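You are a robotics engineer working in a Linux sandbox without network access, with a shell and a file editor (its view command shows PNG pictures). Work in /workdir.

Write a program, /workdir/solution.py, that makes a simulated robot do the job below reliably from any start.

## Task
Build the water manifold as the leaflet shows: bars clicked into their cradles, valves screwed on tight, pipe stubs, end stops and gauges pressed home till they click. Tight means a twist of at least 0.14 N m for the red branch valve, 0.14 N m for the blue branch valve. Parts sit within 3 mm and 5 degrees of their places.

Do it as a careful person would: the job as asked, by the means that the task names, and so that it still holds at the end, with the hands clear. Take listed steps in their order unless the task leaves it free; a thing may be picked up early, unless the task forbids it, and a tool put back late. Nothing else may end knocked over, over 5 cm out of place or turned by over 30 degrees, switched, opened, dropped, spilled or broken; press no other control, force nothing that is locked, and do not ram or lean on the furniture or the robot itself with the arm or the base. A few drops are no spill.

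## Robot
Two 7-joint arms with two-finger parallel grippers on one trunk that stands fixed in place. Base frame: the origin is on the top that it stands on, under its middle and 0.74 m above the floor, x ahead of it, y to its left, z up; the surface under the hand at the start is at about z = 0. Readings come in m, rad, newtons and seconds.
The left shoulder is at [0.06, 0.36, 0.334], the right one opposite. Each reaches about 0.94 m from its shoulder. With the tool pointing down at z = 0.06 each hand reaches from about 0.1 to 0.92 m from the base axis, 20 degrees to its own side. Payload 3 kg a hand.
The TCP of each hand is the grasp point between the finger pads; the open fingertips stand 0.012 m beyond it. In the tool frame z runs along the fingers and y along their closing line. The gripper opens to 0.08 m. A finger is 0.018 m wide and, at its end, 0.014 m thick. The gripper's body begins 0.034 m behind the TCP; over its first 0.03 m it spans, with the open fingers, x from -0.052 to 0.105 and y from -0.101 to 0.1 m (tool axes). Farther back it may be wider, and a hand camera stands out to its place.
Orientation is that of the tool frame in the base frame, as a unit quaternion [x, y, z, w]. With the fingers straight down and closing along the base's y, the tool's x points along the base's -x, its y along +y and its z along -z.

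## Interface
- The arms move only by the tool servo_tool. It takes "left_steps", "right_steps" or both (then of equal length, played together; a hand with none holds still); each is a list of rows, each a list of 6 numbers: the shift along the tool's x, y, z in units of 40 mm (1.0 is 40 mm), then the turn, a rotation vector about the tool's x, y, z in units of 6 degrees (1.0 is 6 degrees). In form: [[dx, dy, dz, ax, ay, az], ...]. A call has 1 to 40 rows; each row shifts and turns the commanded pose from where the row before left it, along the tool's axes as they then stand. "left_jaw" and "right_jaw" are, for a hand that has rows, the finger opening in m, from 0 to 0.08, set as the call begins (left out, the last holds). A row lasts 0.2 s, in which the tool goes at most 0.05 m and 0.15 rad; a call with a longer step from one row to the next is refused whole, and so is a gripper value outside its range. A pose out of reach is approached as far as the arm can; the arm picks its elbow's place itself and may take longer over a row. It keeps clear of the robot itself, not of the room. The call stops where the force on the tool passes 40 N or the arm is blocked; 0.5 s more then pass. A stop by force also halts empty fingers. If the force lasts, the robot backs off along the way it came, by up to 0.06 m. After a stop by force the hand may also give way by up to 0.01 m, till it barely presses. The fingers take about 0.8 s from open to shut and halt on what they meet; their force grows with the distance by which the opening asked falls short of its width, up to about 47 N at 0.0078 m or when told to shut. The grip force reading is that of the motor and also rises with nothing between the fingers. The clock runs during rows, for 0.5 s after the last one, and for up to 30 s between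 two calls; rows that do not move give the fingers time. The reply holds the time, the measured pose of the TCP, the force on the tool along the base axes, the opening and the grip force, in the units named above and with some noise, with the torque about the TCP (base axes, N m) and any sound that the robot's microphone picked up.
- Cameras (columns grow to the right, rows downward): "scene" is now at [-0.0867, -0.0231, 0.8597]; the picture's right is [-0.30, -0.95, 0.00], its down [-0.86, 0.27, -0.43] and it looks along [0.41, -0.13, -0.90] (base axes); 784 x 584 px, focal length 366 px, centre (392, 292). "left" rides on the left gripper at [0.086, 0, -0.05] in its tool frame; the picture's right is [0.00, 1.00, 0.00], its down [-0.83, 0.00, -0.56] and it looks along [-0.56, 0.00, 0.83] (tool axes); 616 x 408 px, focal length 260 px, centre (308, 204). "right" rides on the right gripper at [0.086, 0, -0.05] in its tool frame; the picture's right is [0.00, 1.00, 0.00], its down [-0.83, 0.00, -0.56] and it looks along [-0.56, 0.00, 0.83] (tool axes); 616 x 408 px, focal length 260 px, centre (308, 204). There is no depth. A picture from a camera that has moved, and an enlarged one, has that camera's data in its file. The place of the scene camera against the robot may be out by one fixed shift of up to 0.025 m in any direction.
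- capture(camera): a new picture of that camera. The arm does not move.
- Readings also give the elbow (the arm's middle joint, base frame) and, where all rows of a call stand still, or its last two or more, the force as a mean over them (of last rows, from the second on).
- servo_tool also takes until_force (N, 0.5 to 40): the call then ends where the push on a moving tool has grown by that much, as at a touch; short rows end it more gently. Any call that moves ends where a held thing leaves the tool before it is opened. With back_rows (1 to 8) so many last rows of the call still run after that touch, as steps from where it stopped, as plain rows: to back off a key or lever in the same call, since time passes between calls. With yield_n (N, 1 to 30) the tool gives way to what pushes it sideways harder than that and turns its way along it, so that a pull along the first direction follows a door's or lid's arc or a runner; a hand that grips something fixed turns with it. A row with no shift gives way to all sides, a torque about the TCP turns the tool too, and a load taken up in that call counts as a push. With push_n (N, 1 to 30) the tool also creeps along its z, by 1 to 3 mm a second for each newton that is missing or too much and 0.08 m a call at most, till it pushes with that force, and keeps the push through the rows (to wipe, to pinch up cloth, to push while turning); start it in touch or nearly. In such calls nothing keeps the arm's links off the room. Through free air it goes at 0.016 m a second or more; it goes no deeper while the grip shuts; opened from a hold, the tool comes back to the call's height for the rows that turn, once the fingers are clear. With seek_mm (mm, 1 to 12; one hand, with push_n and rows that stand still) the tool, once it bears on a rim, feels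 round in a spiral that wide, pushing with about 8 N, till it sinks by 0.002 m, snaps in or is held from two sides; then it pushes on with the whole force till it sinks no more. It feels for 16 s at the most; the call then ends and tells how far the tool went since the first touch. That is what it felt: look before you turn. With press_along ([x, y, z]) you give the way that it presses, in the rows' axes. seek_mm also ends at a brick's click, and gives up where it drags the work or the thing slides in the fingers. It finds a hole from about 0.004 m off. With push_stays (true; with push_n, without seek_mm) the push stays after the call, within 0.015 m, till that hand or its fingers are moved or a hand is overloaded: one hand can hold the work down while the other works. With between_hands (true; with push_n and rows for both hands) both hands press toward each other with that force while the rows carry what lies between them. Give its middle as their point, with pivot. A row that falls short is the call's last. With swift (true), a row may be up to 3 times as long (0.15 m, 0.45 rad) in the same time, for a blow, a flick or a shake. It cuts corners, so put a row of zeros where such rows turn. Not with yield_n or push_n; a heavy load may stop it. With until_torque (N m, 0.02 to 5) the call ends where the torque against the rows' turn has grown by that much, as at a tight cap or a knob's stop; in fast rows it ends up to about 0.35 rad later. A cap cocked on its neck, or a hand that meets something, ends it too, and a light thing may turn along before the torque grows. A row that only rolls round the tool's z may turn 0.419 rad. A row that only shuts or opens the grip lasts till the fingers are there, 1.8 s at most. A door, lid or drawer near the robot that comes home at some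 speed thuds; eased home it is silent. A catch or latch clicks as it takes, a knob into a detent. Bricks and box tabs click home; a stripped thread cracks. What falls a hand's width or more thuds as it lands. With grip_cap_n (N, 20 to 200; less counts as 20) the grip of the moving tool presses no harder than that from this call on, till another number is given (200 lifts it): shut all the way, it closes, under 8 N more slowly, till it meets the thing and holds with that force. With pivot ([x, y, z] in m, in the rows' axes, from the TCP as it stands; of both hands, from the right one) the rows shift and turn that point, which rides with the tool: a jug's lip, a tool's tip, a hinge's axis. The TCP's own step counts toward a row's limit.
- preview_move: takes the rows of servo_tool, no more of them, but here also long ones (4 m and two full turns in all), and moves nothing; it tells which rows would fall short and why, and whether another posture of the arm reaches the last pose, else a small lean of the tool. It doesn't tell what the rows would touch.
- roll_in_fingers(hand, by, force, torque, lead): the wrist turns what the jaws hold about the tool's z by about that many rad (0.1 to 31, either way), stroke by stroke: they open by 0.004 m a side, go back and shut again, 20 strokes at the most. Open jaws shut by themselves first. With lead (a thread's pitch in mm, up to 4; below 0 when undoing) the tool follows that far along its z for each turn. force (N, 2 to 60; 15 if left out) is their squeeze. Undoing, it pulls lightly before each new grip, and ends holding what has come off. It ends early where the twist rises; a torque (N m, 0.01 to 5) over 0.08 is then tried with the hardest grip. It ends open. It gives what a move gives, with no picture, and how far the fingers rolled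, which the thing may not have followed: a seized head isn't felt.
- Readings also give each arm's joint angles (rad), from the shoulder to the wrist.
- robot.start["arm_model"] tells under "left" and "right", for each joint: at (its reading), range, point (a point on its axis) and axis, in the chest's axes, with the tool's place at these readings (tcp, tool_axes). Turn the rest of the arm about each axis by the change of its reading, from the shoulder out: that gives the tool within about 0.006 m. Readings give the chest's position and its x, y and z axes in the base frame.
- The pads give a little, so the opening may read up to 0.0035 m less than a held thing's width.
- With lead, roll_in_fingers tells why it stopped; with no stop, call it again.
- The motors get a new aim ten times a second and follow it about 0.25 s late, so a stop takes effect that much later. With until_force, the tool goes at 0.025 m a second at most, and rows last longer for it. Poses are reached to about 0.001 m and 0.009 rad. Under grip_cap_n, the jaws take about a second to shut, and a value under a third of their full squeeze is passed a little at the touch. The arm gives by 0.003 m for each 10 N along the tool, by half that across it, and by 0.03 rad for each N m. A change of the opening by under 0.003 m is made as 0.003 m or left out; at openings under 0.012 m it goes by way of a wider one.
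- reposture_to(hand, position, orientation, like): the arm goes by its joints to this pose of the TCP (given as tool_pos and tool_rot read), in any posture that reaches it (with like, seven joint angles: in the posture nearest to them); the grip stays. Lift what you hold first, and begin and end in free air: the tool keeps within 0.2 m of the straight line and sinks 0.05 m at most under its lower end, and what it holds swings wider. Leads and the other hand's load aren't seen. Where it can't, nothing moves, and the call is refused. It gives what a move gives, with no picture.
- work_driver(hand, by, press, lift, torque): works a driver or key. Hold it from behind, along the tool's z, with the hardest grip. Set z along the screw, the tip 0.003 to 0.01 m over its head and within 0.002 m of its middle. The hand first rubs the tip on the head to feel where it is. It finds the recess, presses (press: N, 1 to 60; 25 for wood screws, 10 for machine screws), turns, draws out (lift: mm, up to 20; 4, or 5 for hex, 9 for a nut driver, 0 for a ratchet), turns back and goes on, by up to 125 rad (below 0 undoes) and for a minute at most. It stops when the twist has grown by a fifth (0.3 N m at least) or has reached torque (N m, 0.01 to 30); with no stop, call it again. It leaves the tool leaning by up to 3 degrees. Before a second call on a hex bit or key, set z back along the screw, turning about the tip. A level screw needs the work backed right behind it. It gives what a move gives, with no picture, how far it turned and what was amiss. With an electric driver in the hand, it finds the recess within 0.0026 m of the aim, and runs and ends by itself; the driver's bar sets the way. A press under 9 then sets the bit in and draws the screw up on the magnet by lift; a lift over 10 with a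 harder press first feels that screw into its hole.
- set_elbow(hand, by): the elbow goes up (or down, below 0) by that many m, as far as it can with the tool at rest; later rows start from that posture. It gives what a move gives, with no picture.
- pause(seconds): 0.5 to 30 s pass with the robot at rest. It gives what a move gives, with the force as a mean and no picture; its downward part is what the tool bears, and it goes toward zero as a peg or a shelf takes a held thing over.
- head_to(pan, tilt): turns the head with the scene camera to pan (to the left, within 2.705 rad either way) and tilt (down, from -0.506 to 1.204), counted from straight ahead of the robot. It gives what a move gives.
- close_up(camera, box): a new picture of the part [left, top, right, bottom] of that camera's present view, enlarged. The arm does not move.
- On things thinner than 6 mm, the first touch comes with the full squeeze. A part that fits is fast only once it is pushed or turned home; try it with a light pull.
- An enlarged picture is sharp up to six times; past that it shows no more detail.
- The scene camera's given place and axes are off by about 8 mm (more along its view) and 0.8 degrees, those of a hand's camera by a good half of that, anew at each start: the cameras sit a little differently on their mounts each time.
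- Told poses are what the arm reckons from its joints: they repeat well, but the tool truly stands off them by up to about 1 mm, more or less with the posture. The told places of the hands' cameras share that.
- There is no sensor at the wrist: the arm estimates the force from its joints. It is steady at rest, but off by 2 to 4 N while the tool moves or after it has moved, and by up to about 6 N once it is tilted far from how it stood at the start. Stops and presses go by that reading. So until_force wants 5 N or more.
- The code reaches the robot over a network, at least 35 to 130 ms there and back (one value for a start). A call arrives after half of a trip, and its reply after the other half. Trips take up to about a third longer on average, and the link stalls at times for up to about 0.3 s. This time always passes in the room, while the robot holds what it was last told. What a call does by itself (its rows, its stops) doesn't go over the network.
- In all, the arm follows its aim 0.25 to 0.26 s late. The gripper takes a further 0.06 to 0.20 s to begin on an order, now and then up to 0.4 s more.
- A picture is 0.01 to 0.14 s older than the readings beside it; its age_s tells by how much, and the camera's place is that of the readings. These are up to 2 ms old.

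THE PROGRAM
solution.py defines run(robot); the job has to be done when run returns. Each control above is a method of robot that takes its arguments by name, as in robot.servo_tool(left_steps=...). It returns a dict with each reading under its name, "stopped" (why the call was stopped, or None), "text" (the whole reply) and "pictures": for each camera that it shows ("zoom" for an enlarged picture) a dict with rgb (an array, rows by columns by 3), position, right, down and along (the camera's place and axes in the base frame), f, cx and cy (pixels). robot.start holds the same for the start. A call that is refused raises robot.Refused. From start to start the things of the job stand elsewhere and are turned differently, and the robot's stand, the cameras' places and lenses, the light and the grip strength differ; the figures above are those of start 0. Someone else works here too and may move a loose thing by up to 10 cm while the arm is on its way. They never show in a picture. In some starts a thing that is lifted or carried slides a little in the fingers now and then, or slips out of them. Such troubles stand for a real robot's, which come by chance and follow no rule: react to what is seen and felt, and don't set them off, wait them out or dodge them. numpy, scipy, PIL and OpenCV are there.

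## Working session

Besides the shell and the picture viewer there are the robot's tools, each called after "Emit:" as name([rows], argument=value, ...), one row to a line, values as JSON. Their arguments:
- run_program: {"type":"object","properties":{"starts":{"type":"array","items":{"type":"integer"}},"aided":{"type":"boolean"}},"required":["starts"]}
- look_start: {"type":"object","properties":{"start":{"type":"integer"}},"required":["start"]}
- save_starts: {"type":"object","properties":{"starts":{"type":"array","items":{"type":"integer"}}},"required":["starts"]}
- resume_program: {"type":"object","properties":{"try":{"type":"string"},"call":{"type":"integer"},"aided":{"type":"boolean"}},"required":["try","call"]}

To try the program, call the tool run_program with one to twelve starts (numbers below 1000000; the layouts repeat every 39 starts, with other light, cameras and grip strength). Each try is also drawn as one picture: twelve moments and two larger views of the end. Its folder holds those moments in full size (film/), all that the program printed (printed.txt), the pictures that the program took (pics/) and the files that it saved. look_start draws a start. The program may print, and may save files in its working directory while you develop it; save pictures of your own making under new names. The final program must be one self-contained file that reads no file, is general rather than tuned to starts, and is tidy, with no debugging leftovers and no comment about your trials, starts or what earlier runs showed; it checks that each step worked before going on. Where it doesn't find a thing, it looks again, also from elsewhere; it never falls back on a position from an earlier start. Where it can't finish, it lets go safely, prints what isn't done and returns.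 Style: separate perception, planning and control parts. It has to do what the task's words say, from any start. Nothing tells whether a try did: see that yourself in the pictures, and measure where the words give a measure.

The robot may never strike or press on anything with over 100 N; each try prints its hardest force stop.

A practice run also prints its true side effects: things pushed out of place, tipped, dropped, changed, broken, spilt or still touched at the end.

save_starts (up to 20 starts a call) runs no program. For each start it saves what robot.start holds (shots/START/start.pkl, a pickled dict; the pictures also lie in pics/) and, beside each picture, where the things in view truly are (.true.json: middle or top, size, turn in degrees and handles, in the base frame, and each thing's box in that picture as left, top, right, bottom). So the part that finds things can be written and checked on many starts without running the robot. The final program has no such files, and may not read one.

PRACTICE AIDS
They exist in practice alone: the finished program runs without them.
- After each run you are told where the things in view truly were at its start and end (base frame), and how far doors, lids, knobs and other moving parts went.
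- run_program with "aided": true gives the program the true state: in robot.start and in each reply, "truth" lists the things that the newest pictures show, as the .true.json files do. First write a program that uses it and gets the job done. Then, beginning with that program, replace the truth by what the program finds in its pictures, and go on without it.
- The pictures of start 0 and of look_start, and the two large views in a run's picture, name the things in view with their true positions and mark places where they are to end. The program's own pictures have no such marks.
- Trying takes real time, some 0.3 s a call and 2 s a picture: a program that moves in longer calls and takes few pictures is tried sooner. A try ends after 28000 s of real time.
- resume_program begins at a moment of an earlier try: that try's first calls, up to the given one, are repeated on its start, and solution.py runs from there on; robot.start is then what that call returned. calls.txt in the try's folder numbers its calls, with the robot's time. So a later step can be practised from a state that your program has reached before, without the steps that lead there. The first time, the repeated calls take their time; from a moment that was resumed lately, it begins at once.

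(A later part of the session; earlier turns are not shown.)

```bash
cd /workdir && cat src/60_body.py src/62_pilot.py
```

```text
# ======================================================================================
# Control: the robot's calls
# ======================================================================================

class Setback(Exception):
    """A step did not work out, and the job may go on another way."""


class OutOfReach(Setback):
    """The arm can't do what was planned; nothing has been touched."""


class Body:
    """Moves the arms and keeps their newest readings."""

    def __init__(self, robot):
        self.robot, self.reading, self.reply = robot, dict(robot.start), {}
        self.clicks = 0  # how many things have been heard to click home, less those heard to pop out
        self.arms = {hand: Arm(robot.start, hand) for hand in HANDS}

    def call(self, name, **arguments):
        self.reply = getattr(self.robot, name)(**arguments)
        self.reading.update(self.reply)
        heard = str(self.reply.get("heard", ""))
        self.clicks += heard.count("snap") - heard.count("pop")
        return self.reply

    def tool(self, hand):
        return frame(Rotation.from_quat(self.reading[hand + "_tool_rot"]).as_matrix(), self.reading[hand + "_tool_pos"])

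    def posture(self, hand):
        return np.array(self.reading[hand + "_joint angles"])

    def width(self, hand):
        return self.reading[hand + "_gripper_width"]

    def force(self, hand):
        return np.array(self.reply.get(hand + "_mean force", self.reading[hand + "_force"]))

    def moment(self, hand):
        return np.array(self.reading[hand + "_moment"])

    def balls(self, hand):
        return self.arms[hand].balls(self.posture(hand))

    def rest(self, seconds=0.5):
        self.call("pause", seconds=seconds)

    def rows(self, hand, poses, step, turn):
        """Servo rows through a list of poses."""
        rows, here = [], self.tool(hand)
        for goal in poses:
            distance, angle = gap(here, goal)
            for pose in between(here, goal, int(max(distance / step, angle / turn)) + 1):
                move = inverse(here) @ pose
                rows.append([*move[:3, 3] / (40 * MM), *rotvec(move[:3, :3]) / (6 * DEG)])
                here = pose
        return np.array(rows).tolist()

    def reaches(self, hand, goal):
        """Whether the robot itself deems a straight way to a pose possible."""
        rows = self.rows(hand, [goal], 0.02, 0.3)
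        return f"{hand} hand would fall short" not in self.robot.preview_move(**{hand + "_steps": rows})

    def servo(self, hand, rows, jaw=None, **options):
        if jaw is not None:
            options[hand + "_jaw"] = float(jaw)
        return self.call("servo_tool", **{hand + "_steps": rows}, **options)

    def glide(self, hand, *poses, step=0.02, turn=0.1, still=0, **options):
        """Moves the tool on straight lines; tells why it was stopped, if it was."""
        rows = self.rows(hand, poses, step, turn) + [[0.0] * 6] * still
        for first in range(0, len(rows), 40):
            stopped = self.servo(hand, rows[first:first + 40], **options)["stopped"]
            if stopped:
                return stopped
        return None

    def stay(self, hand, rows=1, **options):
        return self.servo(hand, [[0.0] * 6] * rows, **options)

    def settle(self, hand, goal):
        """Takes out what the tool still stands off a pose."""
        for _ in range(3):
            distance, angle = gap(self.tool(hand), goal)
            if (distance < 0.3 * MM and angle < 0.003) or self.glide(hand, goal, step=0.005, still=2):
                break

    def nudge(self, hand, offset):
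        """Shifts the commanded pose by an offset in the base frame, and waits for the force to settle."""
        return self.glide(hand, shift(*offset) @ self.tool(hand), step=3 * MM, still=3)

    def roll(self, hand, angle, offset=None):
        """Rolls the tool about its z: swiftly, or slowly with a small shift (base frame) on the way."""
        n = int(abs(angle) / (0.4 if offset is None else 0.12)) + 1
        along = np.zeros(3) if offset is None else offset @ self.tool(hand)[:3, :3]
        return self.servo(hand, [[*along / (n * 40 * MM), 0.0, 0.0, angle / (n * 6 * DEG)]] * n)["stopped"]

    def set_jaws(self, hand, opening):
        if abs(self.width(hand) - opening) > 3 * MM:
            self.stay(hand, jaw=opening)

    def swing(self, hand, posture, tool=None, splits=2):
        """Goes by the joints to a posture; where the robot finds no way, by halves, and at last on a straight line."""
        arm = self.arms[hand]
        goal = arm.tool_pose(posture) if tool is None else tool
        try:
            reply = self.call("reposture_to", hand=hand, position=goal[:3, 3].tolist(), like=posture.tolist(),
                              orientation=Rotation.from_matrix(goal[:3, :3]).as_quat().tolist())
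        except self.robot.Refused as refusal:
            if splits:
                self.swing(hand, (self.posture(hand) + posture) / 2, None, splits - 1)
                self.swing(hand, posture, tool, splits - 1)
            elif self.glide(hand, goal, still=1) or gap(self.tool(hand), goal)[0] > 5 * MM:
                raise OutOfReach(f"the {hand} arm can't get there") from refusal
        else:
            if reply["stopped"]:
                raise Setback(f"the {hand} arm was stopped: {reply['stopped']}")

    def travel(self, hand, route, tool=None):
        """Follows a route of postures in legs that are nearly straight for the tool."""
        arm, legs = self.arms[hand], []
        for a, b in zip(route, route[1:]):
            for n in range(1, 9):
                ends = a + np.linspace(0, 1, 2 * n + 1)[:, None] * (b - a)
                places = arm.tool_pose(ends)[:, :3, 3]
                bulge = np.linalg.norm(places[1::2] - (places[:-1:2] + places[2::2]) / 2, axis=1)
                if bulge.max() < 0.04 and np.abs(b - a)[:6].max() / n < 1.3:
                    break
            legs += list(ends[2::2])
        for k, posture in enumerate(legs):
            self.swing(hand, posture, tool if k == len(legs) - 1 else None)

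    def picture(self, hand, box=None):
        if box is None:
            return self.robot.capture(camera=hand)["pictures"][hand]
        return self.robot.close_up(camera=hand, box=[float(v) for v in box])["pictures"]["zoom"]

    def fine_picture(self, hand):
        """The whole view at twice its size, put together from four enlarged quarters."""
        h, w = np.array(self.robot.start["pictures"][hand]["rgb"].shape[:2]) / 2
        quarters = [[self.picture(hand, (x, y, x + w, y + h)) for x in (0, w)] for y in (0, h)]
        return {**quarters[0][0], "rgb": np.vstack([np.hstack([q["rgb"] for q in row]) for row in quarters])}


# ======================================================================================
# Control: getting about and looking round
# ======================================================================================

class Pilot:
    """Takes the hands to places along free ways, one at a time, and looks from there."""

    def __init__(self, body):
        self.body = body
        self.scene = Scene([arm.foot for arm in body.arms.values()])
        self.cameras = {h: Camera(body.reading["pictures"][h], body.tool(h)) for h in HANDS}

    def room(self, hand, other_postures=None):
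        arms = self.body.arms
        postures = self.body.posture(other(hand))[None] if other_postures is None else other_postures
        return Room(arms[hand], self.scene.things + self.scene.unseen, arms[other(hand)].balls(postures), self.scene.bench)

    def move(self, hand, posture, tool=None, load=None):
        load = load or Load(self.body.width(hand))
        route = Router(self.room(hand), load, self.body.posture(hand), posture).route()
        if route is None:
            raise OutOfReach(f"the {hand} arm has no free way")
        self.body.travel(hand, route, tool)

    def park(self, hand, posture=PARKS[0]):
        if np.abs(self.body.posture(hand) - posture).max() > 0.2:
            self.move(hand, posture)

    def make_room(self, station, load):
        """Parks the other arm in the nearest posture that leaves room at a station."""
        def room_left(park):
            free = self.room(station.hand, park[None]).link_clearance(np.array([station.low, station.posture]), load)
            return min(free.min(), 10 * MM)
        idle = other(station.hand)
        self.park(idle, max(sorted(PARKS, key=lambda park: np.abs(park - self.body.posture(idle)).max()), key=room_left))

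    def go(self, station, load=None):
        load = load or Load(self.body.width(station.hand))
        self.make_room(station, load)
        self.move(station.hand, station.posture, station.hover, load)
        if station.lift and not self.body.reaches(station.hand, station.tool):
            raise OutOfReach(f"the {station.hand} hand can't get down there")

    def shot(self, hand, picture):
        own = self.body.balls(hand)[:len(ARM_BALLS)]
        return Shot(picture, self.body.tool(hand), self.body.width(hand), np.r_[own, self.body.balls(other(hand))])

    def reach(self, hand, tools):
        """Takes a hand to the handiest of some tool poses, if it can get to one."""
        load = Load(self.body.width(hand))
        station = cheapest(stations(self.room(hand, PARKS), tools, load, 0.0, self.body.posture(hand)))
        if station is None:
            return False
        try:
            self.go(station)
        except Setback:
            return False
        self.body.rest()
        return True

    def shoot_over(self, hand, places, height=0.45):
        """Pictures straight down from above those of the places that the hand gets to."""
        return [self.shot(hand, self.body.fine_picture(hand)) for x, y in places
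                if self.reach(hand, self.cameras[hand].overhead((x, y, height), ALL_ROUND))]

    def seek_board(self):
        """Looks down on the middle of the bench till the board is seen."""
        for hand, x, y in (("left", 0.33, 0.0), ("left", 0.3, 0.2), ("right", 0.3, -0.2), ("right", 0.4, 0.0)):
            camera = self.cameras[hand]
            for shot in self.shoot_over(hand, [(x, y)], 0.5):
                camera.cast = colour_cast([shot.picture])
                board = find_board(camera.view(shot), self.scene.fixed)
                if board:
                    return board
        raise Setback("the board is nowhere to be seen")

    def sweep(self, hand, offset=(0, 0)):
        """Pictures of one hand's half of the bench."""
        side, y = self.body.arms[hand].side, self.scene.board.middle[1]
        places = [(0.2, y + side * 0.12), (0.42, y + side * 0.12), (0.52, y + side * 0.42), (0.27, y + side * 0.45)]
        return self.shoot_over(hand, np.add(places + [(0.08, side * 0.62)] * int(side * y > -0.15), offset))

    def circle(self, hand):
        """Pictures of the board from all sides."""
        above = self.scene.board.middle + 0.15 * EZ
        return [self.shot(hand, self.body.picture(hand)) for yaw in ALL_ROUND[3::6]
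                if self.reach(hand, frame(pointing_down(yaw + np.array([0, -20, 20]) * DEG), above))]

    def survey(self):
        """Finds the board, learns how the cameras sit, and finds all that is on the bench."""
        scene, wide = self.scene, []
        scene.set_board(self.seek_board())
        for hand, camera in self.cameras.items():
            far, near = self.sweep(hand), self.circle(hand)
            wide += camera.calibrate(far, near, scene.board) if far else []
        leaflet = find_leaflet(wide, scene.board)
        scene.fixed += [leaflet] if leaflet else []
        scene.update(wide)
        scene.unseen = [] if leaflet else scene.unseen[1:]

    def look(self, hand, close=False):
        """What a hand's camera shows now; `close` adds an enlarged view of what is before the fingers."""
        self.body.rest()
        pictures = [self.body.picture(hand)]
        if close:
            h, w = pictures[0]["rgb"].shape[:2]
            pictures.append(self.body.picture(hand, (0.25 * w, 0.35 * h, 0.75 * w, 0.85 * h)))
        return [self.cameras[hand].view(self.shot(hand, picture)) for picture in pictures]

    def views_over(self, place):
        """Views down on a place from one side after the other, by whichever hand gets there."""
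        hands = sorted(HANDS, key=lambda h: abs(np.linalg.norm(self.body.arms[h].foot - place) - 0.4))
        offsets = ((0, 0), (0.04, 0.11), (0.04, -0.11), (0.13, 0), (-0.1, 0), (0.2, 0))
        for hand, offset in itertools.product(hands, offsets):
            self.body.set_jaws(hand, 0.08)
            yield from map(self.cameras[hand].view, self.shoot_over(hand, [place[:2] + offset], 0.38))

    def look_over(self, place):
        """Looks down on the things round a place, and from more sides if a part is missing."""
        source, views = self.views_over(place), []
        for count in (1, 2):
            views += itertools.islice(source, count)
            self.scene.update(views, place, 0.22)
            if not self.scene.missing():
                return
        self.scene.add_strays(views, place, 0.25)

    def look_everywhere(self, offset):
        """Looks the whole bench over for what is missing."""
        for hand in HANDS:
            self.body.set_jaws(hand, 0.08)
        views = [camera.view(shot) for hand, camera in self.cameras.items() for shot in self.sweep(hand, offset)]
        self.scene.update(views)
        self.scene.add_strays(views)
```

```bash
cd /workdir && cat src/70_skills.py src/80_job.py
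```

```text
# ======================================================================================
# Control: handling the parts
# ======================================================================================

THREAD_TURNS, THREAD_PITCH = 3, 1.5 * MM
GIVE = np.array([0.12, 0.12, 0.3]) * MM  # how far the arm yields for each newton
TOUCH = 6  # N, a force that is surely more than the reading's error
WEIGHTS = {"bar": 5.5, "valve": 2.0}  # N; the other parts weigh next to nothing


class Fitter:
    """Takes parts, sets them down, puts them on and presses them home."""

    def __init__(self, pilot, planner):
        self.pilot, self.planner = pilot, planner
        self.body, self.scene = pilot.body, pilot.scene
        self.move = self.hold = None  # the move whose part is in a hand, and how it sits there

    # --- Taking and leaving -----------------------------------------------------------

    def approach(self, move):
        """Goes over a part and looks; gives the tool pose to take it in, or None if things have changed."""
        hand, thing, planned = move.hand, move.thing, move.thing.pose
        self.body.set_jaws(hand, move.grasp.opening)
        self.pilot.go(move.pick)
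        views = self.pilot.look(hand)
        self.scene.update(views, thing.middle, 0.1)
        if thing in self.scene.loose and not self.scene.confirm(thing, views):
            self.scene.loose.remove(thing)
        tool = thing.pose @ inverse(planned) @ move.grasp.tool
        distance, angle = gap(tool, move.grasp.tool)
        if thing in self.scene.loose and distance < 8 * MM and angle < 10 * DEG and np.isfinite(
                crowding(self.pilot.room(hand), tool[None], Load(move.grasp.opening), PICK_LIFT, 1 * MM)[0]):
            return tool
        return None

    def lower(self, hand, tool, force=9):
        """Brings the tool gently to a pose; gives how far above it a touch stopped it."""
        stopped = self.body.glide(hand, tool, until_force=force)
        if stopped and self.body.tool(hand)[2, 3] - tool[2, 3] > 2 * MM:
            before = self.body.force(hand)[2]
            self.body.stay(hand, 2)
            if max(before, self.body.force(hand)[2]) < 3:
                stopped = self.body.glide(hand, tool, until_force=force)
        return max(self.body.tool(hand)[2, 3] - tool[2, 3], 0.0) if stopped else 0.0

    def lift(self, hand, height):
        return self.body.glide(hand, raised(self.body.tool(hand), height), step=0.012)

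    def take(self, move, tool):
        body, hand = self.body, move.hand
        body.glide(hand, raised(tool, PICK_LIFT), still=1)
        if self.lower(hand, raised(tool, 1 * MM)) > 2 * MM:
            raise Setback(f"something is in the way to the {move.thing}")
        body.settle(hand, tool)
        body.stay(hand, jaw=0.0)
        if abs(body.width(hand) + 1 * MM - move.grasp.width) > 4.5 * MM:
            body.stay(hand, jaw=move.grasp.opening)
            raise Setback(f"the fingers missed the {move.thing}")
        self.scene.loose.remove(move.thing)
        self.move, self.hold = move, move.grasp.hold
        if move.way != "slide":
            self.lift(hand, PICK_LIFT)
        self.check_grip()
        if move.way != "slide" and move.thing.kind == "bar":
            self.study_hold()

    def check_grip(self):
        if self.body.width(self.move.hand) < self.move.grasp.width - 9 * MM:
            raise Setback(f"the {self.move.thing} slipped out of the fingers")

    def held(self):
        return Thing(self.move.thing.kind, self.move.thing.colour, self.body.tool(self.move.hand) @ self.hold)

    def bring(self, station):
        self.pilot.go(station, Load(self.body.width(station.hand), self.move.thing, self.hold))
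        self.check_grip()

    def study_hold(self):
        """Sees how the part sits in the fingers; gives the views."""
        hand = self.move.hand
        views = self.pilot.look(hand, close=True)
        self.check_grip()
        part = self.held()
        if fit_in_hand(part, self.body.tool(hand), self.body.width(hand), views, self.scene.things) > 0.2:
            self.hold = inverse(self.body.tool(hand)) @ part.pose
        return views

    def release(self, lift):
        """Opens the fingers and raises the hand; gives the pose that the part was left in."""
        move, pose = self.move, self.held().pose
        self.body.stay(move.hand, jaw=move.grasp.opening)
        self.move = None
        self.lift(move.hand, lift)
        return pose

    def set_down(self, station, target):
        """Leaves the held part in a pose on the bench."""
        move, hand = self.move, self.move.hand
        self.bring(station)
        self.scene.update(self.study_hold(), target[:3, 3], 0.1, [self.held()])
        floor = carry(target, move.thing.shape.corners)[:, 2].min()
        for tool in [*between(station.tool, target @ inverse(self.hold), 3)[::-1], station.tool]:
            tool = raised(tool, floor - 0.5 * MM - carry(tool @ self.hold, move.thing.shape.corners)[:, 2].min())
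            fall = 1 * MM - carry(tool, Load(move.grasp.opening).shape.corners)[:, 2].min()
            if fall <= 0:
                break
        tool = raised(tool, max(fall, 0))
        self.body.glide(hand, raised(tool, station.lift), still=1)
        zero = self.body.force(hand)
        if self.lower(hand, tool) > 10 * MM and not (move.thing.racked and self.seek(hand, tool) < 10 * MM):
            raise Setback(f"something is where the {move.thing} was to go")
        self.bear(hand, zero, 1)
        self.leave(station.lift)

    def leave(self, lift):
        """Lets go of a part on the bench, and looks how it came to rest."""
        thing, hand = self.move.thing, self.move.hand
        thing.pose = self.release(lift)
        thing.pose = at_rest(thing.kind, thing.pose, BOARD_TOP * self.scene.on_board(thing))
        self.scene.loose.append(thing)
        if not self.scene.confirm(thing, self.pilot.look(hand)):
            self.scene.loose.remove(thing)
            self.pilot.look_over(thing.middle)

    def slide(self, move):
        stopped = self.body.glide(move.hand, raised(move.target @ inverse(self.hold), 0.5 * MM), step=0.008, turn=0.05,
                                  until_force=20)
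        self.leave(move.drop.lift)
        if stopped:
            raise Setback(f"the {move.thing} would not slide")

    # --- Putting on -------------------------------------------------------------------

    def aim(self, place):
        """Looks at the held part and at what it goes on; gives the tool pose that has the part home."""
        views, nominal = self.study_hold(), place.base.part if place.base else self.scene.board
        base = Thing(nominal.kind, nominal.colour, nominal.pose)
        turn = 0.0 if base.kind in ROUND else 0.1 if base.kind == "valve" else 0.004
        others = without(self.scene.things, nominal) + [self.held()]
        if fit(base, views, others, frame(p=base.middle), (1.5 * MM, 1.5 * MM, 0, 0, 0, turn)) < 0.15:
            base.pose = nominal.pose
            score, _, shown = agreement(base, views, others)
            if place.base and score < -0.3 and shown > 0.2:
                raise Setback(f"the {nominal} is not where it was put")
        moved = base.pose @ inverse(nominal.pose) if base.kind != "valve" else frame(p=base.pose[:3, 3] - nominal.pose[:3, 3])
        return moved @ self.move.target @ inverse(self.hold)

    def seek(self, hand, home):
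        """Feels round for the hole; gives how far above home the tool then is."""
        tool = self.body.tool(hand)
        self.body.stay(hand, 3, push_n=10, seek_mm=5, press_along=(-tool[2, :3]).tolist())
        return self.body.tool(hand)[2, 3] - home[2, 3]

    def feel_down(self, hand, zero, lowest):
        """Lowers the tool in short steps, giving way sideways, till it bears on something; gives its height."""
        body = self.body
        for _ in range(int((body.tool(hand)[2, 3] - lowest) / (3 * MM)) + 1):
            excess = body.force(hand) - zero
            sideways = GIVE[:2] * excess[:2] * (np.linalg.norm(excess[:2]) > 4)
            if excess[2] > TOUCH or body.nudge(hand, (*sideways, -3 * MM)):
                break
        return body.tool(hand)[2, 3]

    def put_on(self, place):
        """Brings the held part into its place; gives the force reading of no touch, and how high the part still is."""
        body, hand, kind = self.body, self.move.hand, place.part.kind
        depth, rests = DEPTHS[kind], THREAD_TURNS * THREAD_PITCH if kind == "valve" else 1 * MM
        sunk = depth - 3 * MM if kind == "bar" else (depth + rests) / 2
        self.bring(self.move.drop)
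        for _ in range(3):
            for height in (18 * MM, 5 * MM):
                home = self.aim(place)
                if gap(home, self.move.drop.tool)[1] > 20 * DEG:
                    raise Setback(f"the {place.part} has turned in the fingers")
                body.glide(hand, raised(home, depth + height), step=0.008, still=2, until_force=12)
            body.settle(hand, raised(home, depth + 5 * MM))
            body.nudge(hand, -2 * MM * EZ)
            zero = body.force(hand)
            above = self.feel_down(hand, zero, home[2, 3] + rests - 5 * MM) - home[2, 3]
            if above > sunk:
                above = self.seek(hand, home)
            self.check_grip()
            if above < sunk:
                return zero, above
            self.lift(hand, depth + 0.015 - above)
        raise Setback(f"the {place.part} does not go in")

    def bear(self, hand, zero, wanted, clicks=np.inf):
        """Makes the hand press down with a force, giving way sideways, unless so many clicks are in before."""
        for _ in range(5):
            excess = self.body.force(hand) - zero - wanted * EZ
            settled = abs(excess[2]) < 2 and np.linalg.norm(excess[:2]) < 4
            if settled or self.body.clicks >= clicks or self.body.nudge(hand, GIVE * excess):
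                break

    def press(self, hand, zero, clicks, most=34):
        """Presses down harder and harder till so many clicks are in, and tells whether they are."""
        for wanted in np.linspace(12, most - zero[2], 6):
            self.bear(hand, zero, wanted, clicks)
        return self.body.clicks >= clicks

    def shuffle(self, hand, zero, along):
        """Slides the held bar lengthwise till it meets an end wall, so that its other end drops off the opposite one."""
        self.bear(hand, zero, 4)
        for way in [1] * 5 + [-1] * 10:
            if self.body.nudge(hand, way * 1 * MM * along) or way * (zero - self.body.force(hand)) @ along > 10:
                self.body.nudge(hand, -way * 1.5 * MM * along)
                break

    def mount(self, place):
        """Puts the held part on; one that clicks is then done."""
        hand, lift, kind = self.move.hand, self.move.drop.lift, place.part.kind
        clicks = self.body.clicks + (kind != "valve")
        zero, above = self.put_on(place)
        if kind == "bar" and (above > 3 * MM or not self.press(hand, zero, clicks)):
            self.shuffle(hand, zero, place.part.pose[:3, 0])
        place.done = self.press(hand, zero, clicks) and kind != "valve"
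        self.bear(hand, zero, WEIGHTS.get(kind, 0) + 4)
        self.scene.mounted.append(place.part)
        self.release(lift)

    def press_home(self, part):
        """Presses on a mounted part with the shut fingers, and tells whether something clicked."""
        body, top = self.body, carry(part.pose, part.shape.corners[:, 2].max() * EZ) + 12 * MM * EZ
        station = cheapest(itertools.chain(*self.planner.over(top + 8 * MM * EZ, self.scene.things, 0.0).values()))
        if station is None:
            raise OutOfReach(f"no hand gets over the {part}")
        hand, clicks = station.hand, body.clicks + 1
        self.go(station, 0.0)
        self.lower(hand, raised(station.tool, 4 * MM))
        body.nudge(hand, -2 * MM * EZ)
        zero = body.force(hand)
        if self.feel_down(hand, zero, top[2] - 6 * MM) > top[2] - 5 * MM and not self.press(hand, zero, clicks, 37):
            body.nudge(hand, -3 * MM * EZ)
        self.lift(hand, 0.06)
        return body.clicks >= clicks

    def go(self, station, opening):
        """Takes an empty hand to a station, which is shunned from then on if that fails."""
        self.planner.shunned.append(station)
        self.body.set_jaws(station.hand, opening)
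        self.pilot.go(station)
        self.planner.shunned.pop()


class Screwer:
    """Screws valves down, stroke by stroke, by the flats of their necks.

    A tight valve forces the jaws apart as they turn on. That is felt, and it keeps the twist within bounds.
    """
    HEIGHT, OPENING = VALVE_TOP + 4 * MM, 36 * MM
    SQUEEZE, LEAN = 28, 1.5 * MM  # N in the grip; how far the hand is pushed down against the arm's give
    FLATS, LEG = 60 * DEG, 20 * DEG

    def __init__(self, fitter):
        self.fitter, self.body, self.pilot, self.scene = fitter, fitter.body, fitter.pilot, fitter.scene

    def study(self, hand, valve, roll):
        """A valve on its stud as the hand above it sees it, before and after a roll, and how well it fits."""
        views, rated = self.pilot.look(hand, close=True)[1:], []
        self.body.roll(hand, roll)
        views += self.pilot.look(hand, close=True)[1:]
        others = without(self.scene.things, valve)
        for yaw in ALL_ROUND[::2]:
            seen = Thing(valve.kind, valve.colour, valve.pose @ shift(z=2 * MM) @ spin(EZ, yaw))
            rated.append((agreement(seen, views, others)[0], seen))
        seen = max(rated, key=lambda r: r[0])[1]
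        fit(seen, views, others, seen.pose, (1 * MM, 1 * MM, 3 * MM, 0, 0, 0.3))
        return seen, agreement(seen, views, others)[0]

    def stroke(self, hand, legs):
        """Grips a valve and turns it, following it down and sideways; gives the legs made, and whether it's tight."""
        body, free, widths, tight = self.body, self.body.tool(hand)[:3, 3], [], False
        sinks = THREAD_PITCH * self.LEG / (2 * np.pi)
        body.stay(hand, jaw=0.0, grip_cap_n=self.SQUEEZE)
        body.nudge(hand, -self.LEAN * EZ)
        while len(widths) < legs and not tight:
            widths.append(body.width(hand))
            pulled = (body.tool(hand)[:3, 3] - free) * (1, 1, 0)
            free = free + pulled
            if body.roll(hand, self.LEG, pulled - sinks * EZ):
                break
            tight = body.width(hand) > min(widths) + 0.5 * MM
        body.stay(hand, jaw=self.OPENING, grip_cap_n=200)
        body.nudge(hand, (self.LEAN + len(widths) * sinks) * EZ)
        return len(widths), tight

    def screw(self, place):
        """Turns a valve down its thread and tight."""
        body, valve = self.body, place.part
        found = self.fitter.planner.turning_station(carry(valve.pose, self.HEIGHT * EZ), self.OPENING)
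        if found is None:
            raise OutOfReach(f"no hand has room to turn the {valve}")
        station, back, on = found
        hand, across = station.hand, min(on - back, np.pi)
        self.fitter.go(station, self.OPENING)
        body.roll(hand, back + across)
        seen, score = self.study(hand, valve, -across)
        if score < 0.4:
            raise Setback(f"the {valve} is not on its stud")
        square = (heading(body.tool(hand)[:3, 0]) - heading(seen.pose[:3, 0])) % self.FLATS
        body.roll(hand, square)
        tool = frame(body.tool(hand)[:3, :3], (*seen.pose[:2, 3], station.tool[2, 3]))
        tool = turn_onto(tool[:3, 2], -EZ)[:3, :3] @ tool[:3, :3], tool[:3, 3]
        tool = frame(*tool)
        if self.fitter.lower(hand, tool) > 2 * MM:
            raise Setback(f"something is in the way to the {valve}")
        body.settle(hand, tool)
        roll, turned, tight = back + square, 0.0, False
        while turned < 2 * np.pi * (THREAD_TURNS + 1) and not tight:
            legs, tight = self.stroke(hand, int((on - roll) / self.LEG))
            roll, turned = roll + legs * self.LEG, turned + legs * self.LEG
            if not tight:
                returns = (roll - back) // self.FLATS * self.FLATS
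                body.roll(hand, -returns)
                roll -= returns
        self.fitter.lift(hand, 0.05)
        place.done = tight


# ======================================================================================
# The job
# ======================================================================================

class Job:
    """Works through the leaflet, and deals with what goes wrong on the way."""

    def __init__(self, robot):
        self.body = Body(robot)
        self.pilot = Pilot(self.body)
        self.scene = self.pilot.scene
        self.planner = Planner(self.body.arms, self.scene, self.body.posture)
        self.fitter = Fitter(self.pilot, self.planner)
        self.screwer = Screwer(self.fitter)
        self.places = []

    def carry_out(self, move, place=None):
        """Makes a move, unless the look before it shows that it has to be planned anew."""
        fitter = self.fitter
        try:
            tool = fitter.approach(move)
            if tool is None:
                if move.thing not in self.scene.loose and self.scene.missing():
                    self.pilot.look_over(move.thing.middle)
                return
            fitter.take(move, tool)
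            if move.way == "mount":
                fitter.mount(place)
            elif move.way == "slide":
                fitter.slide(move)
            else:
                fitter.set_down(move.drop, move.target)
        except Setback as setback:
            self.planner.shunned.append(move.drop if fitter.move else move.pick)
            self.recover(move.hand, setback)

    def recover(self, hand, setback):
        """Puts back what a hand still holds, gets it clear, and looks how things stand."""
        fitter, where = self.fitter, self.body.tool(hand)[:3, 3]
        if where[2] < 0.25:
            fitter.lift(hand, 0.04)
        if fitter.move and self.body.width(hand) > 5 * MM:
            where = fitter.move.thing.middle
            try:
                fitter.set_down(fitter.move.pick, fitter.move.thing.pose)
            except Setback:
                self.let_go()
        fitter.move = None
        self.pilot.look_over(where)

    def let_go(self):
        """Lowers a held part onto whatever is under it, and opens the fingers."""
        fitter = self.fitter
        if fitter.move:
            hand = fitter.move.hand
            tool = self.body.tool(hand)
            if self.body.width(hand) > 5 * MM:
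                fitter.lower(hand, raised(tool, -fitter.held().points[:, 2].min()))
            fitter.release(0.08)

    def fetch(self, place):
        """Gets a part to its place."""
        offsets = iter([(0, 0), (0.06, 0.06), (-0.04, -0.06)])
        for _ in range(14):
            if place.part in self.scene.mounted:
                return
            move = self.planner.next_move(place)
            if move:
                self.carry_out(move, place)
            elif (offset := next(offsets, None)) is not None:
                self.pilot.look_everywhere(offset)
            else:
                return

    def fasten(self, place):
        """Makes a mounted part fast."""
        for _ in range(3):
            if place.done or place.part not in self.scene.mounted:
                return
            try:
                if place.part.kind == "valve":
                    self.screwer.screw(place)
                else:
                    place.done = self.fitter.press_home(place.part)
            except Setback as setback:
                self.recover(min(HANDS, key=lambda h: self.body.tool(h)[2, 3]), setback)

    def work(self):
        self.pilot.survey()
        self.places = leaflet_steps(self.scene.board)
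        for thing in list(self.planner.hemmed_in(self.places)):
            move = thing in self.scene.loose and self.planner.plan(thing, None, without(self.scene.things, thing), 1)
            if move:
                self.carry_out(move)
        for place in self.places:
            if place.base is None or place.base.done:
                self.fetch(place)
                self.fasten(place)

    def finish(self):
        """Gets the hands clear, and tells what is left undone."""
        self.let_go()
        for hand in HANDS:
            try:
                self.pilot.park(hand)
            except Setback:
                self.fitter.lift(hand, 0.1)
        undone = [str(place.part) for place in self.places if not place.done]
        print("Not done: " + ", ".join(undone) if undone or not self.places else "The manifold is built.")


def run(robot):
    job = Job(robot)
    try:
        job.work()
    except (Setback, robot.Refused) as trouble:
        print(f"The work had to stop: {trouble}")
    job.finish()
```

```bash
cd /workdir && cat src/00_head.py src/10_solids.py src/12_parts.py src/20_view.py
```

```text
"""Builds the water manifold of the leaflet with a two-armed robot."""
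import functools
import itertools
from collections import Counter
from dataclasses import dataclass, field

import cv2
import numpy as np
from scipy.spatial import ConvexHull, KDTree
from scipy.spatial.transform import Rotation

MM = 0.001
DEG = np.pi / 180
HANDS = ("left", "right")
EX, EY, EZ = np.eye(3)
ALL_ROUND = np.arange(24) * 15 * DEG


def other(hand):
    return HANDS[hand == "left"]


# ======================================================================================
# Geometry
# ======================================================================================

def without(things, thing):
    return [t for t in things if t is not thing]


def unit(v):
    v = np.asarray(v, float)
    return v / np.maximum(np.linalg.norm(v, axis=-1, keepdims=True), 1e-12)


def wrap(angle):
    return (angle + np.pi) % (2 * np.pi) - np.pi


def rot(axis, angle):
    """Rotation matrices about one unit axis, for one angle or an array of them."""
    k = np.array([[0, -axis[2], axis[1]], [axis[2], 0, -axis[0]], [-axis[1], axis[0], 0]])
    a = np.asarray(angle, float)[..., None, None]
    return np.eye(3) + np.sin(a) * k + (1 - np.cos(a)) * (k @ k)


def frame(R=np.eye(3), p=(0, 0, 0)):
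    """4 x 4 poses from rotations and positions."""
    R, p = np.asarray(R, float), np.asarray(p, float)
    T = np.zeros(np.broadcast_shapes(R.shape[:-2], p.shape[:-1]) + (4, 4))
    T[..., :3, :3], T[..., :3, 3], T[..., 3, 3] = R, p, 1
    return T


def shift(x=0.0, y=0.0, z=0.0):
    return frame(p=(x, y, z))


def spin(axis, angle, point=(0, 0, 0)):
    """Poses that turn about the line through a point."""
    R = rot(axis, angle)
    return frame(R, np.asarray(point, float) - R @ np.asarray(point, float))


def turn_onto(u, v):
    """The least turn that brings one direction onto another."""
    return spin(unit(np.cross(u, v)), np.arccos(np.clip(unit(u) @ unit(v), -1, 1)))


def twist(v):
    """The pose of a small step: three shifts and a rotation vector."""
    return frame(Rotation.from_rotvec(v[3:]).as_matrix(), v[:3])


def inverse(T):
    Rt = np.swapaxes(T[..., :3, :3], -1, -2)
    return frame(Rt, -(Rt @ T[..., :3, 3:])[..., 0])


def carry(T, points):
    """Points (n x 3, or a single one) moved by one pose or a stack of poses."""
    points = np.asarray(points, float)
    if points.ndim == 1:
        return T[..., :3, :3] @ points + T[..., :3, 3]
    return points @ np.swapaxes(T[..., :3, :3], -1, -2) + T[..., None, :3, 3]


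def rotvec(R):
    return Rotation.from_matrix(R).as_rotvec()


def gap(A, B):
    """Distance and angle between two poses."""
    return np.linalg.norm(A[:3, 3] - B[:3, 3]), np.linalg.norm(rotvec(A[:3, :3].T @ B[:3, :3]))


def between(A, B, n):
    """n poses on the straight way from A to B, the last being B."""
    s = np.arange(1, n + 1)[:, None] / n
    turn = Rotation.from_rotvec(s * rotvec(A[:3, :3].T @ B[:3, :3])).as_matrix()
    return frame(A[:3, :3] @ turn, A[:3, 3] + s * (B[:3, 3] - A[:3, 3]))


def within(points, area, margin=0.0):
    """Whether points lie over an area, given by two corners, and this far from its edge."""
    xy = np.asarray(points)[..., :2]
    return ((xy > np.add(area[0], margin)) & (xy < np.subtract(area[1], margin))).all(-1)


def heading(v):
    return np.arctan2(v[1], v[0])


def flat(angle):
    return np.array([np.cos(angle), np.sin(angle), 0.0])


def pointing_down(yaw):
    """Tool axes with the fingers straight down; the hand camera looks toward the yaw."""
    return rot(EZ, yaw) @ np.diag([-1.0, 1.0, -1.0])


def raised(T, height):
    return shift(z=height) @ T


# ======================================================================================
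# Shapes (built in mm, kept in m)
# ======================================================================================

BENCH, WOOD, BRASS, RED, BLUE, WHITE, GREY = range(7)
ANY = 7  # a surface whose colour tells nothing


class Solid:
    """A convex body of one colour."""

    def __init__(self, colour, corners):
        self.colour, self.corners = colour, np.asarray(corners, float) * MM
        hull = ConvexHull(self.corners)
        self.planes = np.unique(hull.equations.round(7) + 0.0, axis=0)
        self.faces = self.corners[hull.simplices]

    def surface(self, spacing):
        """Points all over the surface, those on the rims of the faces first."""
        rims, inside = [self.corners], []
        for face in self.faces:
            n = int(np.linalg.norm(face - np.roll(face, 1, 0), axis=1).max() / spacing) + 2
            i, j = np.triu_indices(n + 1)
            weights = np.c_[i, j - i, n - j] / n
            rims.append(weights[weights.min(1) == 0] @ face)
            inside.append(weights[weights.min(1) > 0] @ face)
        return np.concatenate(rims + inside)


def box(colour, x, y, z, pose=np.eye(4)):
    return Solid(colour, carry(pose, list(itertools.product(x, y, z))))


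def lathe(colour, profile, sides=24, pose=np.eye(4)):
    """A body of revolution about z from (radius, z) pairs."""
    a = np.arange(sides) * 2 * np.pi / sides
    rings = [np.stack([r * np.cos(a), r * np.sin(a), np.full(sides, z)], -1) for r, z in profile]
    return Solid(colour, carry(pose, np.concatenate(rings)))


def rod(colour, radius, z0, z1, sides=24, pose=np.eye(4)):
    return lathe(colour, [(radius, z0), (radius, z1)], sides, pose)


class Shape:
    """A set of solids that move together."""

    def __init__(self, solids, spacing=4 * MM):
        self.solids, self.spacing = solids, spacing
        self.colours = np.array([s.colour for s in solids])
        self.corners = np.concatenate([s.corners for s in solids])
        self.middle = (self.corners.min(0) + self.corners.max(0)) / 2
        self.radius = np.linalg.norm(self.corners - self.middle, axis=1).max()
        most = max(len(s.planes) for s in solids)
        self.planes = np.array([np.resize(s.planes, (most, 4)) for s in solids])

    def points(self):
        """Evenly spread points of the surface."""
        points = np.concatenate([s.surface(self.spacing) for s in self.solids])
        return points[np.unique(np.floor(points / self.spacing), axis=0, return_index=True)[1]]

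    def cores(self):
        """Points well inside the solids."""
        return np.concatenate([0.3 * s.corners[::1 + len(s.corners) // 12] + 0.7 * s.corners.mean(0) for s in self.solids])

    def distance(self, points):
        """How far points in the shape's frame lie outside it; near its edges this errs low."""
        heights = self.planes[..., :3] @ points.T + self.planes[..., 3:]
        return heights.max(1).min(0)

    def hit(self, origin, rays):
        """Distance along each unit ray to each solid, inf where it misses."""
        slope = self.planes[..., :3] @ rays.T
        height = (self.planes[..., :3] @ origin + self.planes[..., 3])[..., None]
        t = -height / np.where(np.abs(slope) < 1e-9, 1e-9, slope)
        enter = np.where(slope < -1e-9, t, -np.inf).max(1)
        leave = np.where(slope < -1e-9, np.inf, t).min(1)
        return np.where((enter < leave) & (enter > 0), enter, np.inf).T


# ======================================================================================
# The things of the job
# ======================================================================================

ROWS = {RED: -47.3 * MM, BLUE: 47.3 * MM}  # the bars' places across the board
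BOARD_TOP, CRADLE_FLOOR = 12 * MM, 20 * MM
STUD_PITCH = 80 * MM
BAR_TOP, STUD_TOP, VALVE_TOP = 28 * MM, 40 * MM, 58 * MM
RACK_HOLES, RACK_FLOOR, RACK_TOP = (-60 * MM, 0.0, 60 * MM), 5 * MM, 25 * MM
LENGTHS = {"short stub": 70 * MM, "long stub": 100 * MM}
PARTS = Counter({("end stop", BRASS): 4, ("gauge", WHITE): 2, **{
    (kind, colour): count for colour in ROWS for kind, count in
    (("bar", 1), ("valve", 3), ("short stub", 2), ("long stub", 1))}})
ROUND = ("short stub", "long stub", "end stop", "gauge")
ON_SIDE = spin(EY, np.pi / 2)  # lays a thing's z along x


def board_shape():
    solids = [box(WOOD, (-88.3, 88.3), (-150, 150), (0, 12))]
    for (colour, x), end in itertools.product(ROWS.items(), (1, -1)):
        at = shift(x / MM)
        solids += [box(colour, (-19, 19), (end * 90.8, end * 120.4), (12, 19.5), at),
                   box(colour, (-19, 19), (end * 116, end * 120.4), (19.5, 30.3), at)]
        solids += [box(colour, (side * 14.8, side * 19), (end * 90.8, end * 116), (19.5, 35), at) for side in (1, -1)]
    return Shape(solids, 5 * MM)


def bar_shape(colour):
    ends = (-115, -50.3, -30.3, 30.3, 50.3, 115)
    solids = [box(colour if k % 2 else BRASS, ends[k:k + 2], (-14, 14), (0, 27.5)) for k in range(5)]
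    return Shape(solids + [rod(BRASS, 10, 27.5, 40, 16, shift(x)) for x in (-80, 0, 80)])


def valve_shape(colour):
    """The lever stands out along x."""
    return Shape([rod(BRASS, 16.17, 0, 14, 6), rod(BRASS, 12.9, 14, 39), rod(BRASS, 12, 39, 53.3),
                  rod(colour, 12.6, 53.3, 58), rod(BRASS, 9.6, 57, 58.1),
                  rod(BRASS, 4.2, 12, 18, 8, shift(z=28) @ ON_SIDE),
                  Solid(colour, [(x, y * (5 - cut), 28 + z * (15.3 - cut)) for x, cut in
                                 ((18, 1.2), (19.3, 0), (22.9, 0), (24.2, 1.2)) for y in (1, -1) for z in (1, -1)])])


def leaflet_shape():
    """The card, which faces -x, and the room that its easel takes."""
    card = box(WHITE, (0, 1), (-214, 214), (0, 306), shift(z=2) @ spin(EY, 30 * DEG))
    easel = Solid(ANY, [(x, y, z) for x, z in ((2, 0), (155, 265), (170, 0)) for y in (-212, 212)])
    return Shape([card, easel], 8 * MM)


def arm_foot_shape():
    """The fixed foot of an arm with the column above it, a little larger than it is."""
    plate = [(x, side * y, z) for x, y in ((78, 20), (60, 55), (10, 83), (-60, 100), (-160, 66))
             for side in (1, -1) for z in (0, 25)]
    hood = lathe(ANY, [(74, 0), (74, 60), (64, 145)], 16).corners / MM
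    return Shape([Solid(ANY, np.r_[plate, hood, [(-130, 55, 115), (-130, -55, 115)]]), rod(ANY, 63, 145, 250, 16)], 7 * MM)


def mast_shape():
    """The post of the scene camera, with room for its head."""
    neck = Solid(ANY, [(x, y, z) for front, z in ((42, 70), (16, 220)) for x in (-170, front) for y in (-40, 40)])
    return Shape([rod(ANY, 54, 0, 70, 12), neck, box(ANY, (-170, 20), (-40, 40), (220, 700)),
                  box(ANY, (-200, 40), (-130, 130), (700, 960))], 12 * MM)


@functools.cache
def shape_of(kind, colour):
    if kind in LENGTHS:
        length = LENGTHS[kind] / MM
        return Shape([rod(colour, 8, 0, length), rod(ANY, 6, -0.02, 1, 12), rod(ANY, 6, length - 1, length + 0.02, 12)], 3 * MM)
    return {"board": board_shape,
            "leaflet": leaflet_shape,
            "arm foot": arm_foot_shape,
            "mast": mast_shape,
            "clutter": lambda: Shape([box(ANY, (-60, 840), (-950, 950), (105, 110))], 25 * MM),
            "back of the bench": lambda: Shape([Solid(ANY, [(x, y, z) for y in (-620, 620) for x, z in
                                                            ((500, 110), (590, 275), (840, 275))])], 25 * MM),
            "bar": lambda: bar_shape(colour),
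            "valve": lambda: valve_shape(colour),
            "rack": lambda: Shape([box(WOOD, (-85.3, 85.3), (-22.8, 22.8), (0, 24.5))]),
            "end stop": lambda: Shape([rod(ANY, 12.4, 0, 3.5), lathe(BRASS, [(12.3, 3.5), (12.4, 22.5), (10.2, 25)])]),
            "gauge": lambda: Shape([rod(ANY, 12.4, 0, 3.5), rod(BRASS, 12.2, 3.5, 25), rod(ANY, 20.9, 25, 39),
                                    rod(WHITE, 20.5, 39, 40)])}[kind]()


@dataclass
class Rest:
    """A way to rest on the bench, with the range of its distinct turns and a step through them."""
    pose: np.ndarray
    turns: float
    step: float


@functools.cache
def rest_poses(kind):
    def resting(turn, turns=2 * np.pi, step=15 * DEG):
        shape = shape_of(kind, RED)
        x, y, _ = carry(turn, shape.middle)
        return Rest(shift(-x, -y, -carry(turn, shape.corners)[:, 2].min()) @ turn, turns, step)
    upright, over = np.eye(4), spin(EX, np.pi)
    if kind == "bar":
        return [resting(upright, np.pi, 4 * DEG), resting(spin(EX, np.pi / 2), step=4 * DEG)]
    if kind == "valve":
        return [resting(upright, step=30 * DEG), resting(over, step=30 * DEG)] + [
            resting(ON_SIDE @ spin(EZ, roll * DEG)) for roll in (90, -90, 150, -150)]
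    if kind in LENGTHS:
        return [resting(ON_SIDE, np.pi, 8 * DEG), resting(upright, DEG)]
    if kind in ("end stop", "gauge"):
        tilt = spin(EY, -19 * DEG if kind == "gauge" else 0)
        return [resting(upright, DEG), resting(over, DEG), resting(tilt @ ON_SIDE, step=20 * DEG)]
    return [resting(upright, np.pi, 5 * DEG) if kind == "rack" else resting(upright, step=6 * DEG)]


@dataclass(eq=False)
class Thing:
    """Something in the room, with its pose in the base frame."""
    kind: str
    colour: int
    pose: np.ndarray
    shape: Shape = None

    def __post_init__(self):
        self.shape = self.shape or shape_of(self.kind, self.colour)

    def __str__(self):
        return {RED: "red ", BLUE: "blue "}.get(self.colour, "") + self.kind

    @property
    def middle(self):
        return carry(self.pose, self.shape.middle)

    @property
    def axis(self):
        return self.pose[:3, 2]

    @property
    def points(self):
        return carry(self.pose, self.shape.points)

    @property
    def racked(self):
        return self.kind in LENGTHS and self.axis[2] > 0.9 and self.pose[2, 3] > RACK_FLOOR / 2


@functools.cache
def hand_shape(opening_mm):
    """The gripper in the tool's frame: two fingers, body, box and camera."""
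    solids = []
    for side in (1, -1):
        def finger(outline):
            return Solid(ANY, [(x * half, side * (opening_mm / 2 + y), z) for half, y, z in outline for x in (1, -1)])
        solids += [finger([(9, y, z) for y in (0, 14.3) for z in (-6, 12)]),
                   finger([(9.5, 4, -6), (9.5, 15.5, -2), (10.5, 26.5, -20), (10.5, 26.5, -34), (10.5, 9, -34)])]
    return Shape(solids + [box(ANY, (-21, 21), (-104, 104), (-112, -34)), box(ANY, (-53, -21), (-17, 17), (-82, -44)),
                           box(ANY, (21, 80), (-6, 6), (-100, -68)),
                           box(ANY, (-13, 13), (-15, 15), (-13, 13), shift(93, 0, -66) @ spin(EY, -34 * DEG))])


# ======================================================================================
# Perception: pictures
# ======================================================================================

def soft(x):
    return np.clip(0.5 + x, 0, 1)


def chroma(rgb):
    """Log ratios of red and blue to green, and the smoothed picture."""
    smooth = cv2.GaussianBlur(rgb.astype(np.float32), (0, 0), 0.8)
    log = np.log(smooth + 6)
    return log[..., 0] - log[..., 1], log[..., 2] - log[..., 1], smooth


def colour_cast(pictures):
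    """How much greener than usual a camera shows the bench top."""
    found = []
    for picture in pictures:
        r, b, _ = chroma(picture["rgb"])
        green = -r - 0.6 * b
        found.append(green[(green > 0.085) & (r < 0.0) & (np.abs(b + 0.08) < 0.15)])
    found = np.concatenate(found)
    return float(np.median(found)) - 0.155 if len(found) > 2000 else 0.0


def classify(rgb, cast):
    """The share of each colour class in each pixel; glare may be brass as well as wood."""
    r, b, smooth = chroma(rgb)
    r, b, level = r + 0.6 * cast, b + 0.66 * cast, smooth.mean(-1) + 6
    glare = soft((smooth[..., :2].min(-1) - 228) / 20)
    share = np.zeros((7,) + r.shape, np.float32)
    rest = np.ones_like(r)
    for colour, evidence in ((RED, (r + 0.3 * b - 0.32) / 0.16), (BLUE, (b - 0.5 * r - 0.36) / 0.2),
                             (BRASS, (0.5 * r - b - 0.45 * np.maximum(r, 0) - 0.43) / 0.1),
                             (BENCH, (-r - 0.6 * b - 0.07 - 0.4 * glare) / 0.06), (WOOD, (r - b - 0.2) / 0.1)):
        share[colour] = rest * soft(evidence)
        rest = rest - share[colour]
    share[BRASS] += glare * share[WOOD]
    small = [cv2.resize(m, None, fx=0.125, fy=0.125, interpolation=cv2.INTER_AREA)
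             for m in (share[BENCH] * level, share[BENCH])]
    lit, weight = (cv2.GaussianBlur(m, (0, 0), len(m) / 8) + 0.02 * m.mean() for m in small)
    bench = cv2.resize((lit + 0.01) / (weight + 1e-4), r.shape[::-1])
    share[WHITE] = rest * np.maximum(soft((level / bench - 1.2) / 0.4), glare)
    share[GREY] = rest - share[WHITE]
    return share


class View:
    """A picture, with the pose of its camera."""

    def __init__(self, picture, pose, cast=0.0):
        self.pose = pose
        self.f, self.centre = picture["f"], np.array([picture["cx"], picture["cy"]]) - 0.5
        self.rgb = picture["rgb"]
        self.share = (255 * classify(self.rgb, cast)).clip(0, 255).round().astype(np.uint8)
        self.size = np.array(self.rgb.shape[1::-1])
        self.screen = np.full(self.rgb.shape[:2], np.inf, np.float32)

    @property
    def eye(self):
        return self.pose[:3, 3]

    def local(self, points):
        return (np.asarray(points) - self.eye) @ self.pose[:3, :3]

    def project(self, points):
        p = self.local(points)
        return p[..., :2] / np.maximum(p[..., 2:], 0.005) * self.f + self.centre

    def rays(self, pixels):
        xy = (np.asarray(pixels) - self.centre) / self.f
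        return unit(np.concatenate([xy, np.ones_like(xy[..., :1])], -1) @ self.pose[:3, :3].T)

    def contains(self, pixels, border=0):
        return ((pixels >= border) & (pixels <= self.size - 1 - border)).all(-1)

    def mask_robot(self, fingers, balls):
        """Notes where the hand's own fingers and other parts of the robot hide the room."""
        self.screen[:] = np.inf
        depths = self.local(balls[:, :3])[:, 2]
        for k in np.argsort(-depths):
            if depths[k] > balls[k, 3] + 0.02:
                cv2.circle(self.screen, self.project(balls[k, :3]).astype(int).tolist(),
                           int(balls[k, 3] * self.f / depths[k]), float(np.linalg.norm(balls[k, :3] - self.eye)), -1)
        for corners in fingers:
            ring = cv2.convexHull(self.project(corners).astype(np.int32))
            cv2.fillConvexPoly(self.screen, ring, 0.0)
            cv2.polylines(self.screen, [ring], True, 0.0, int(0.03 * self.f))

    def shows(self, points, border=0):
        """Whether points lie in the picture with nothing of the robot before them."""
        pixels = self.project(points)
        u, v = np.moveaxis(np.clip(pixels.round(), 0, self.size - 1).astype(int), -1, 0)
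        return self.contains(pixels, border) & (self.screen[v, u] > np.linalg.norm(points - self.eye, axis=-1))

    def steep(self, points):
        """Whether the camera looks down on points steeply enough to tell where they lie."""
        return unit(self.eye - points)[..., 2] > 0.4

    def sample(self, pixels):
        """Colour shares at an array (n x m x 2) of pixel places."""
        where = np.ascontiguousarray(pixels, np.float32)
        return np.stack([cv2.remap(layer, where, None, cv2.INTER_LINEAR, borderMode=cv2.BORDER_REPLICATE)
                         for layer in self.share], -1) / np.float32(255)

    def trace(self, pixels, things):
        """What each pixel meets first: distance, index of the thing (-1: none), solid, colour."""
        rays = self.rays(pixels)
        depth = np.full(len(rays), np.inf)
        owner, solid = np.full((2, len(rays)), -1)
        colour = np.full(len(rays), BENCH)
        for k, thing in enumerate(things):
            to_middle = thing.middle - self.eye
            near = np.flatnonzero(to_middle @ to_middle - (rays @ to_middle) ** 2 < thing.shape.radius ** 2)
            if len(near):
                t = thing.shape.hit(carry(inverse(thing.pose), self.eye), rays[near] @ thing.pose[:3, :3])
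                first = t.min(1) < depth[near]
                near, t = near[first], t[first]
                depth[near], owner[near], solid[near] = t.min(1), k, t.argmin(1)
                colour[near] = thing.shape.colours[solid[near]]
        return depth, owner, solid, colour
```

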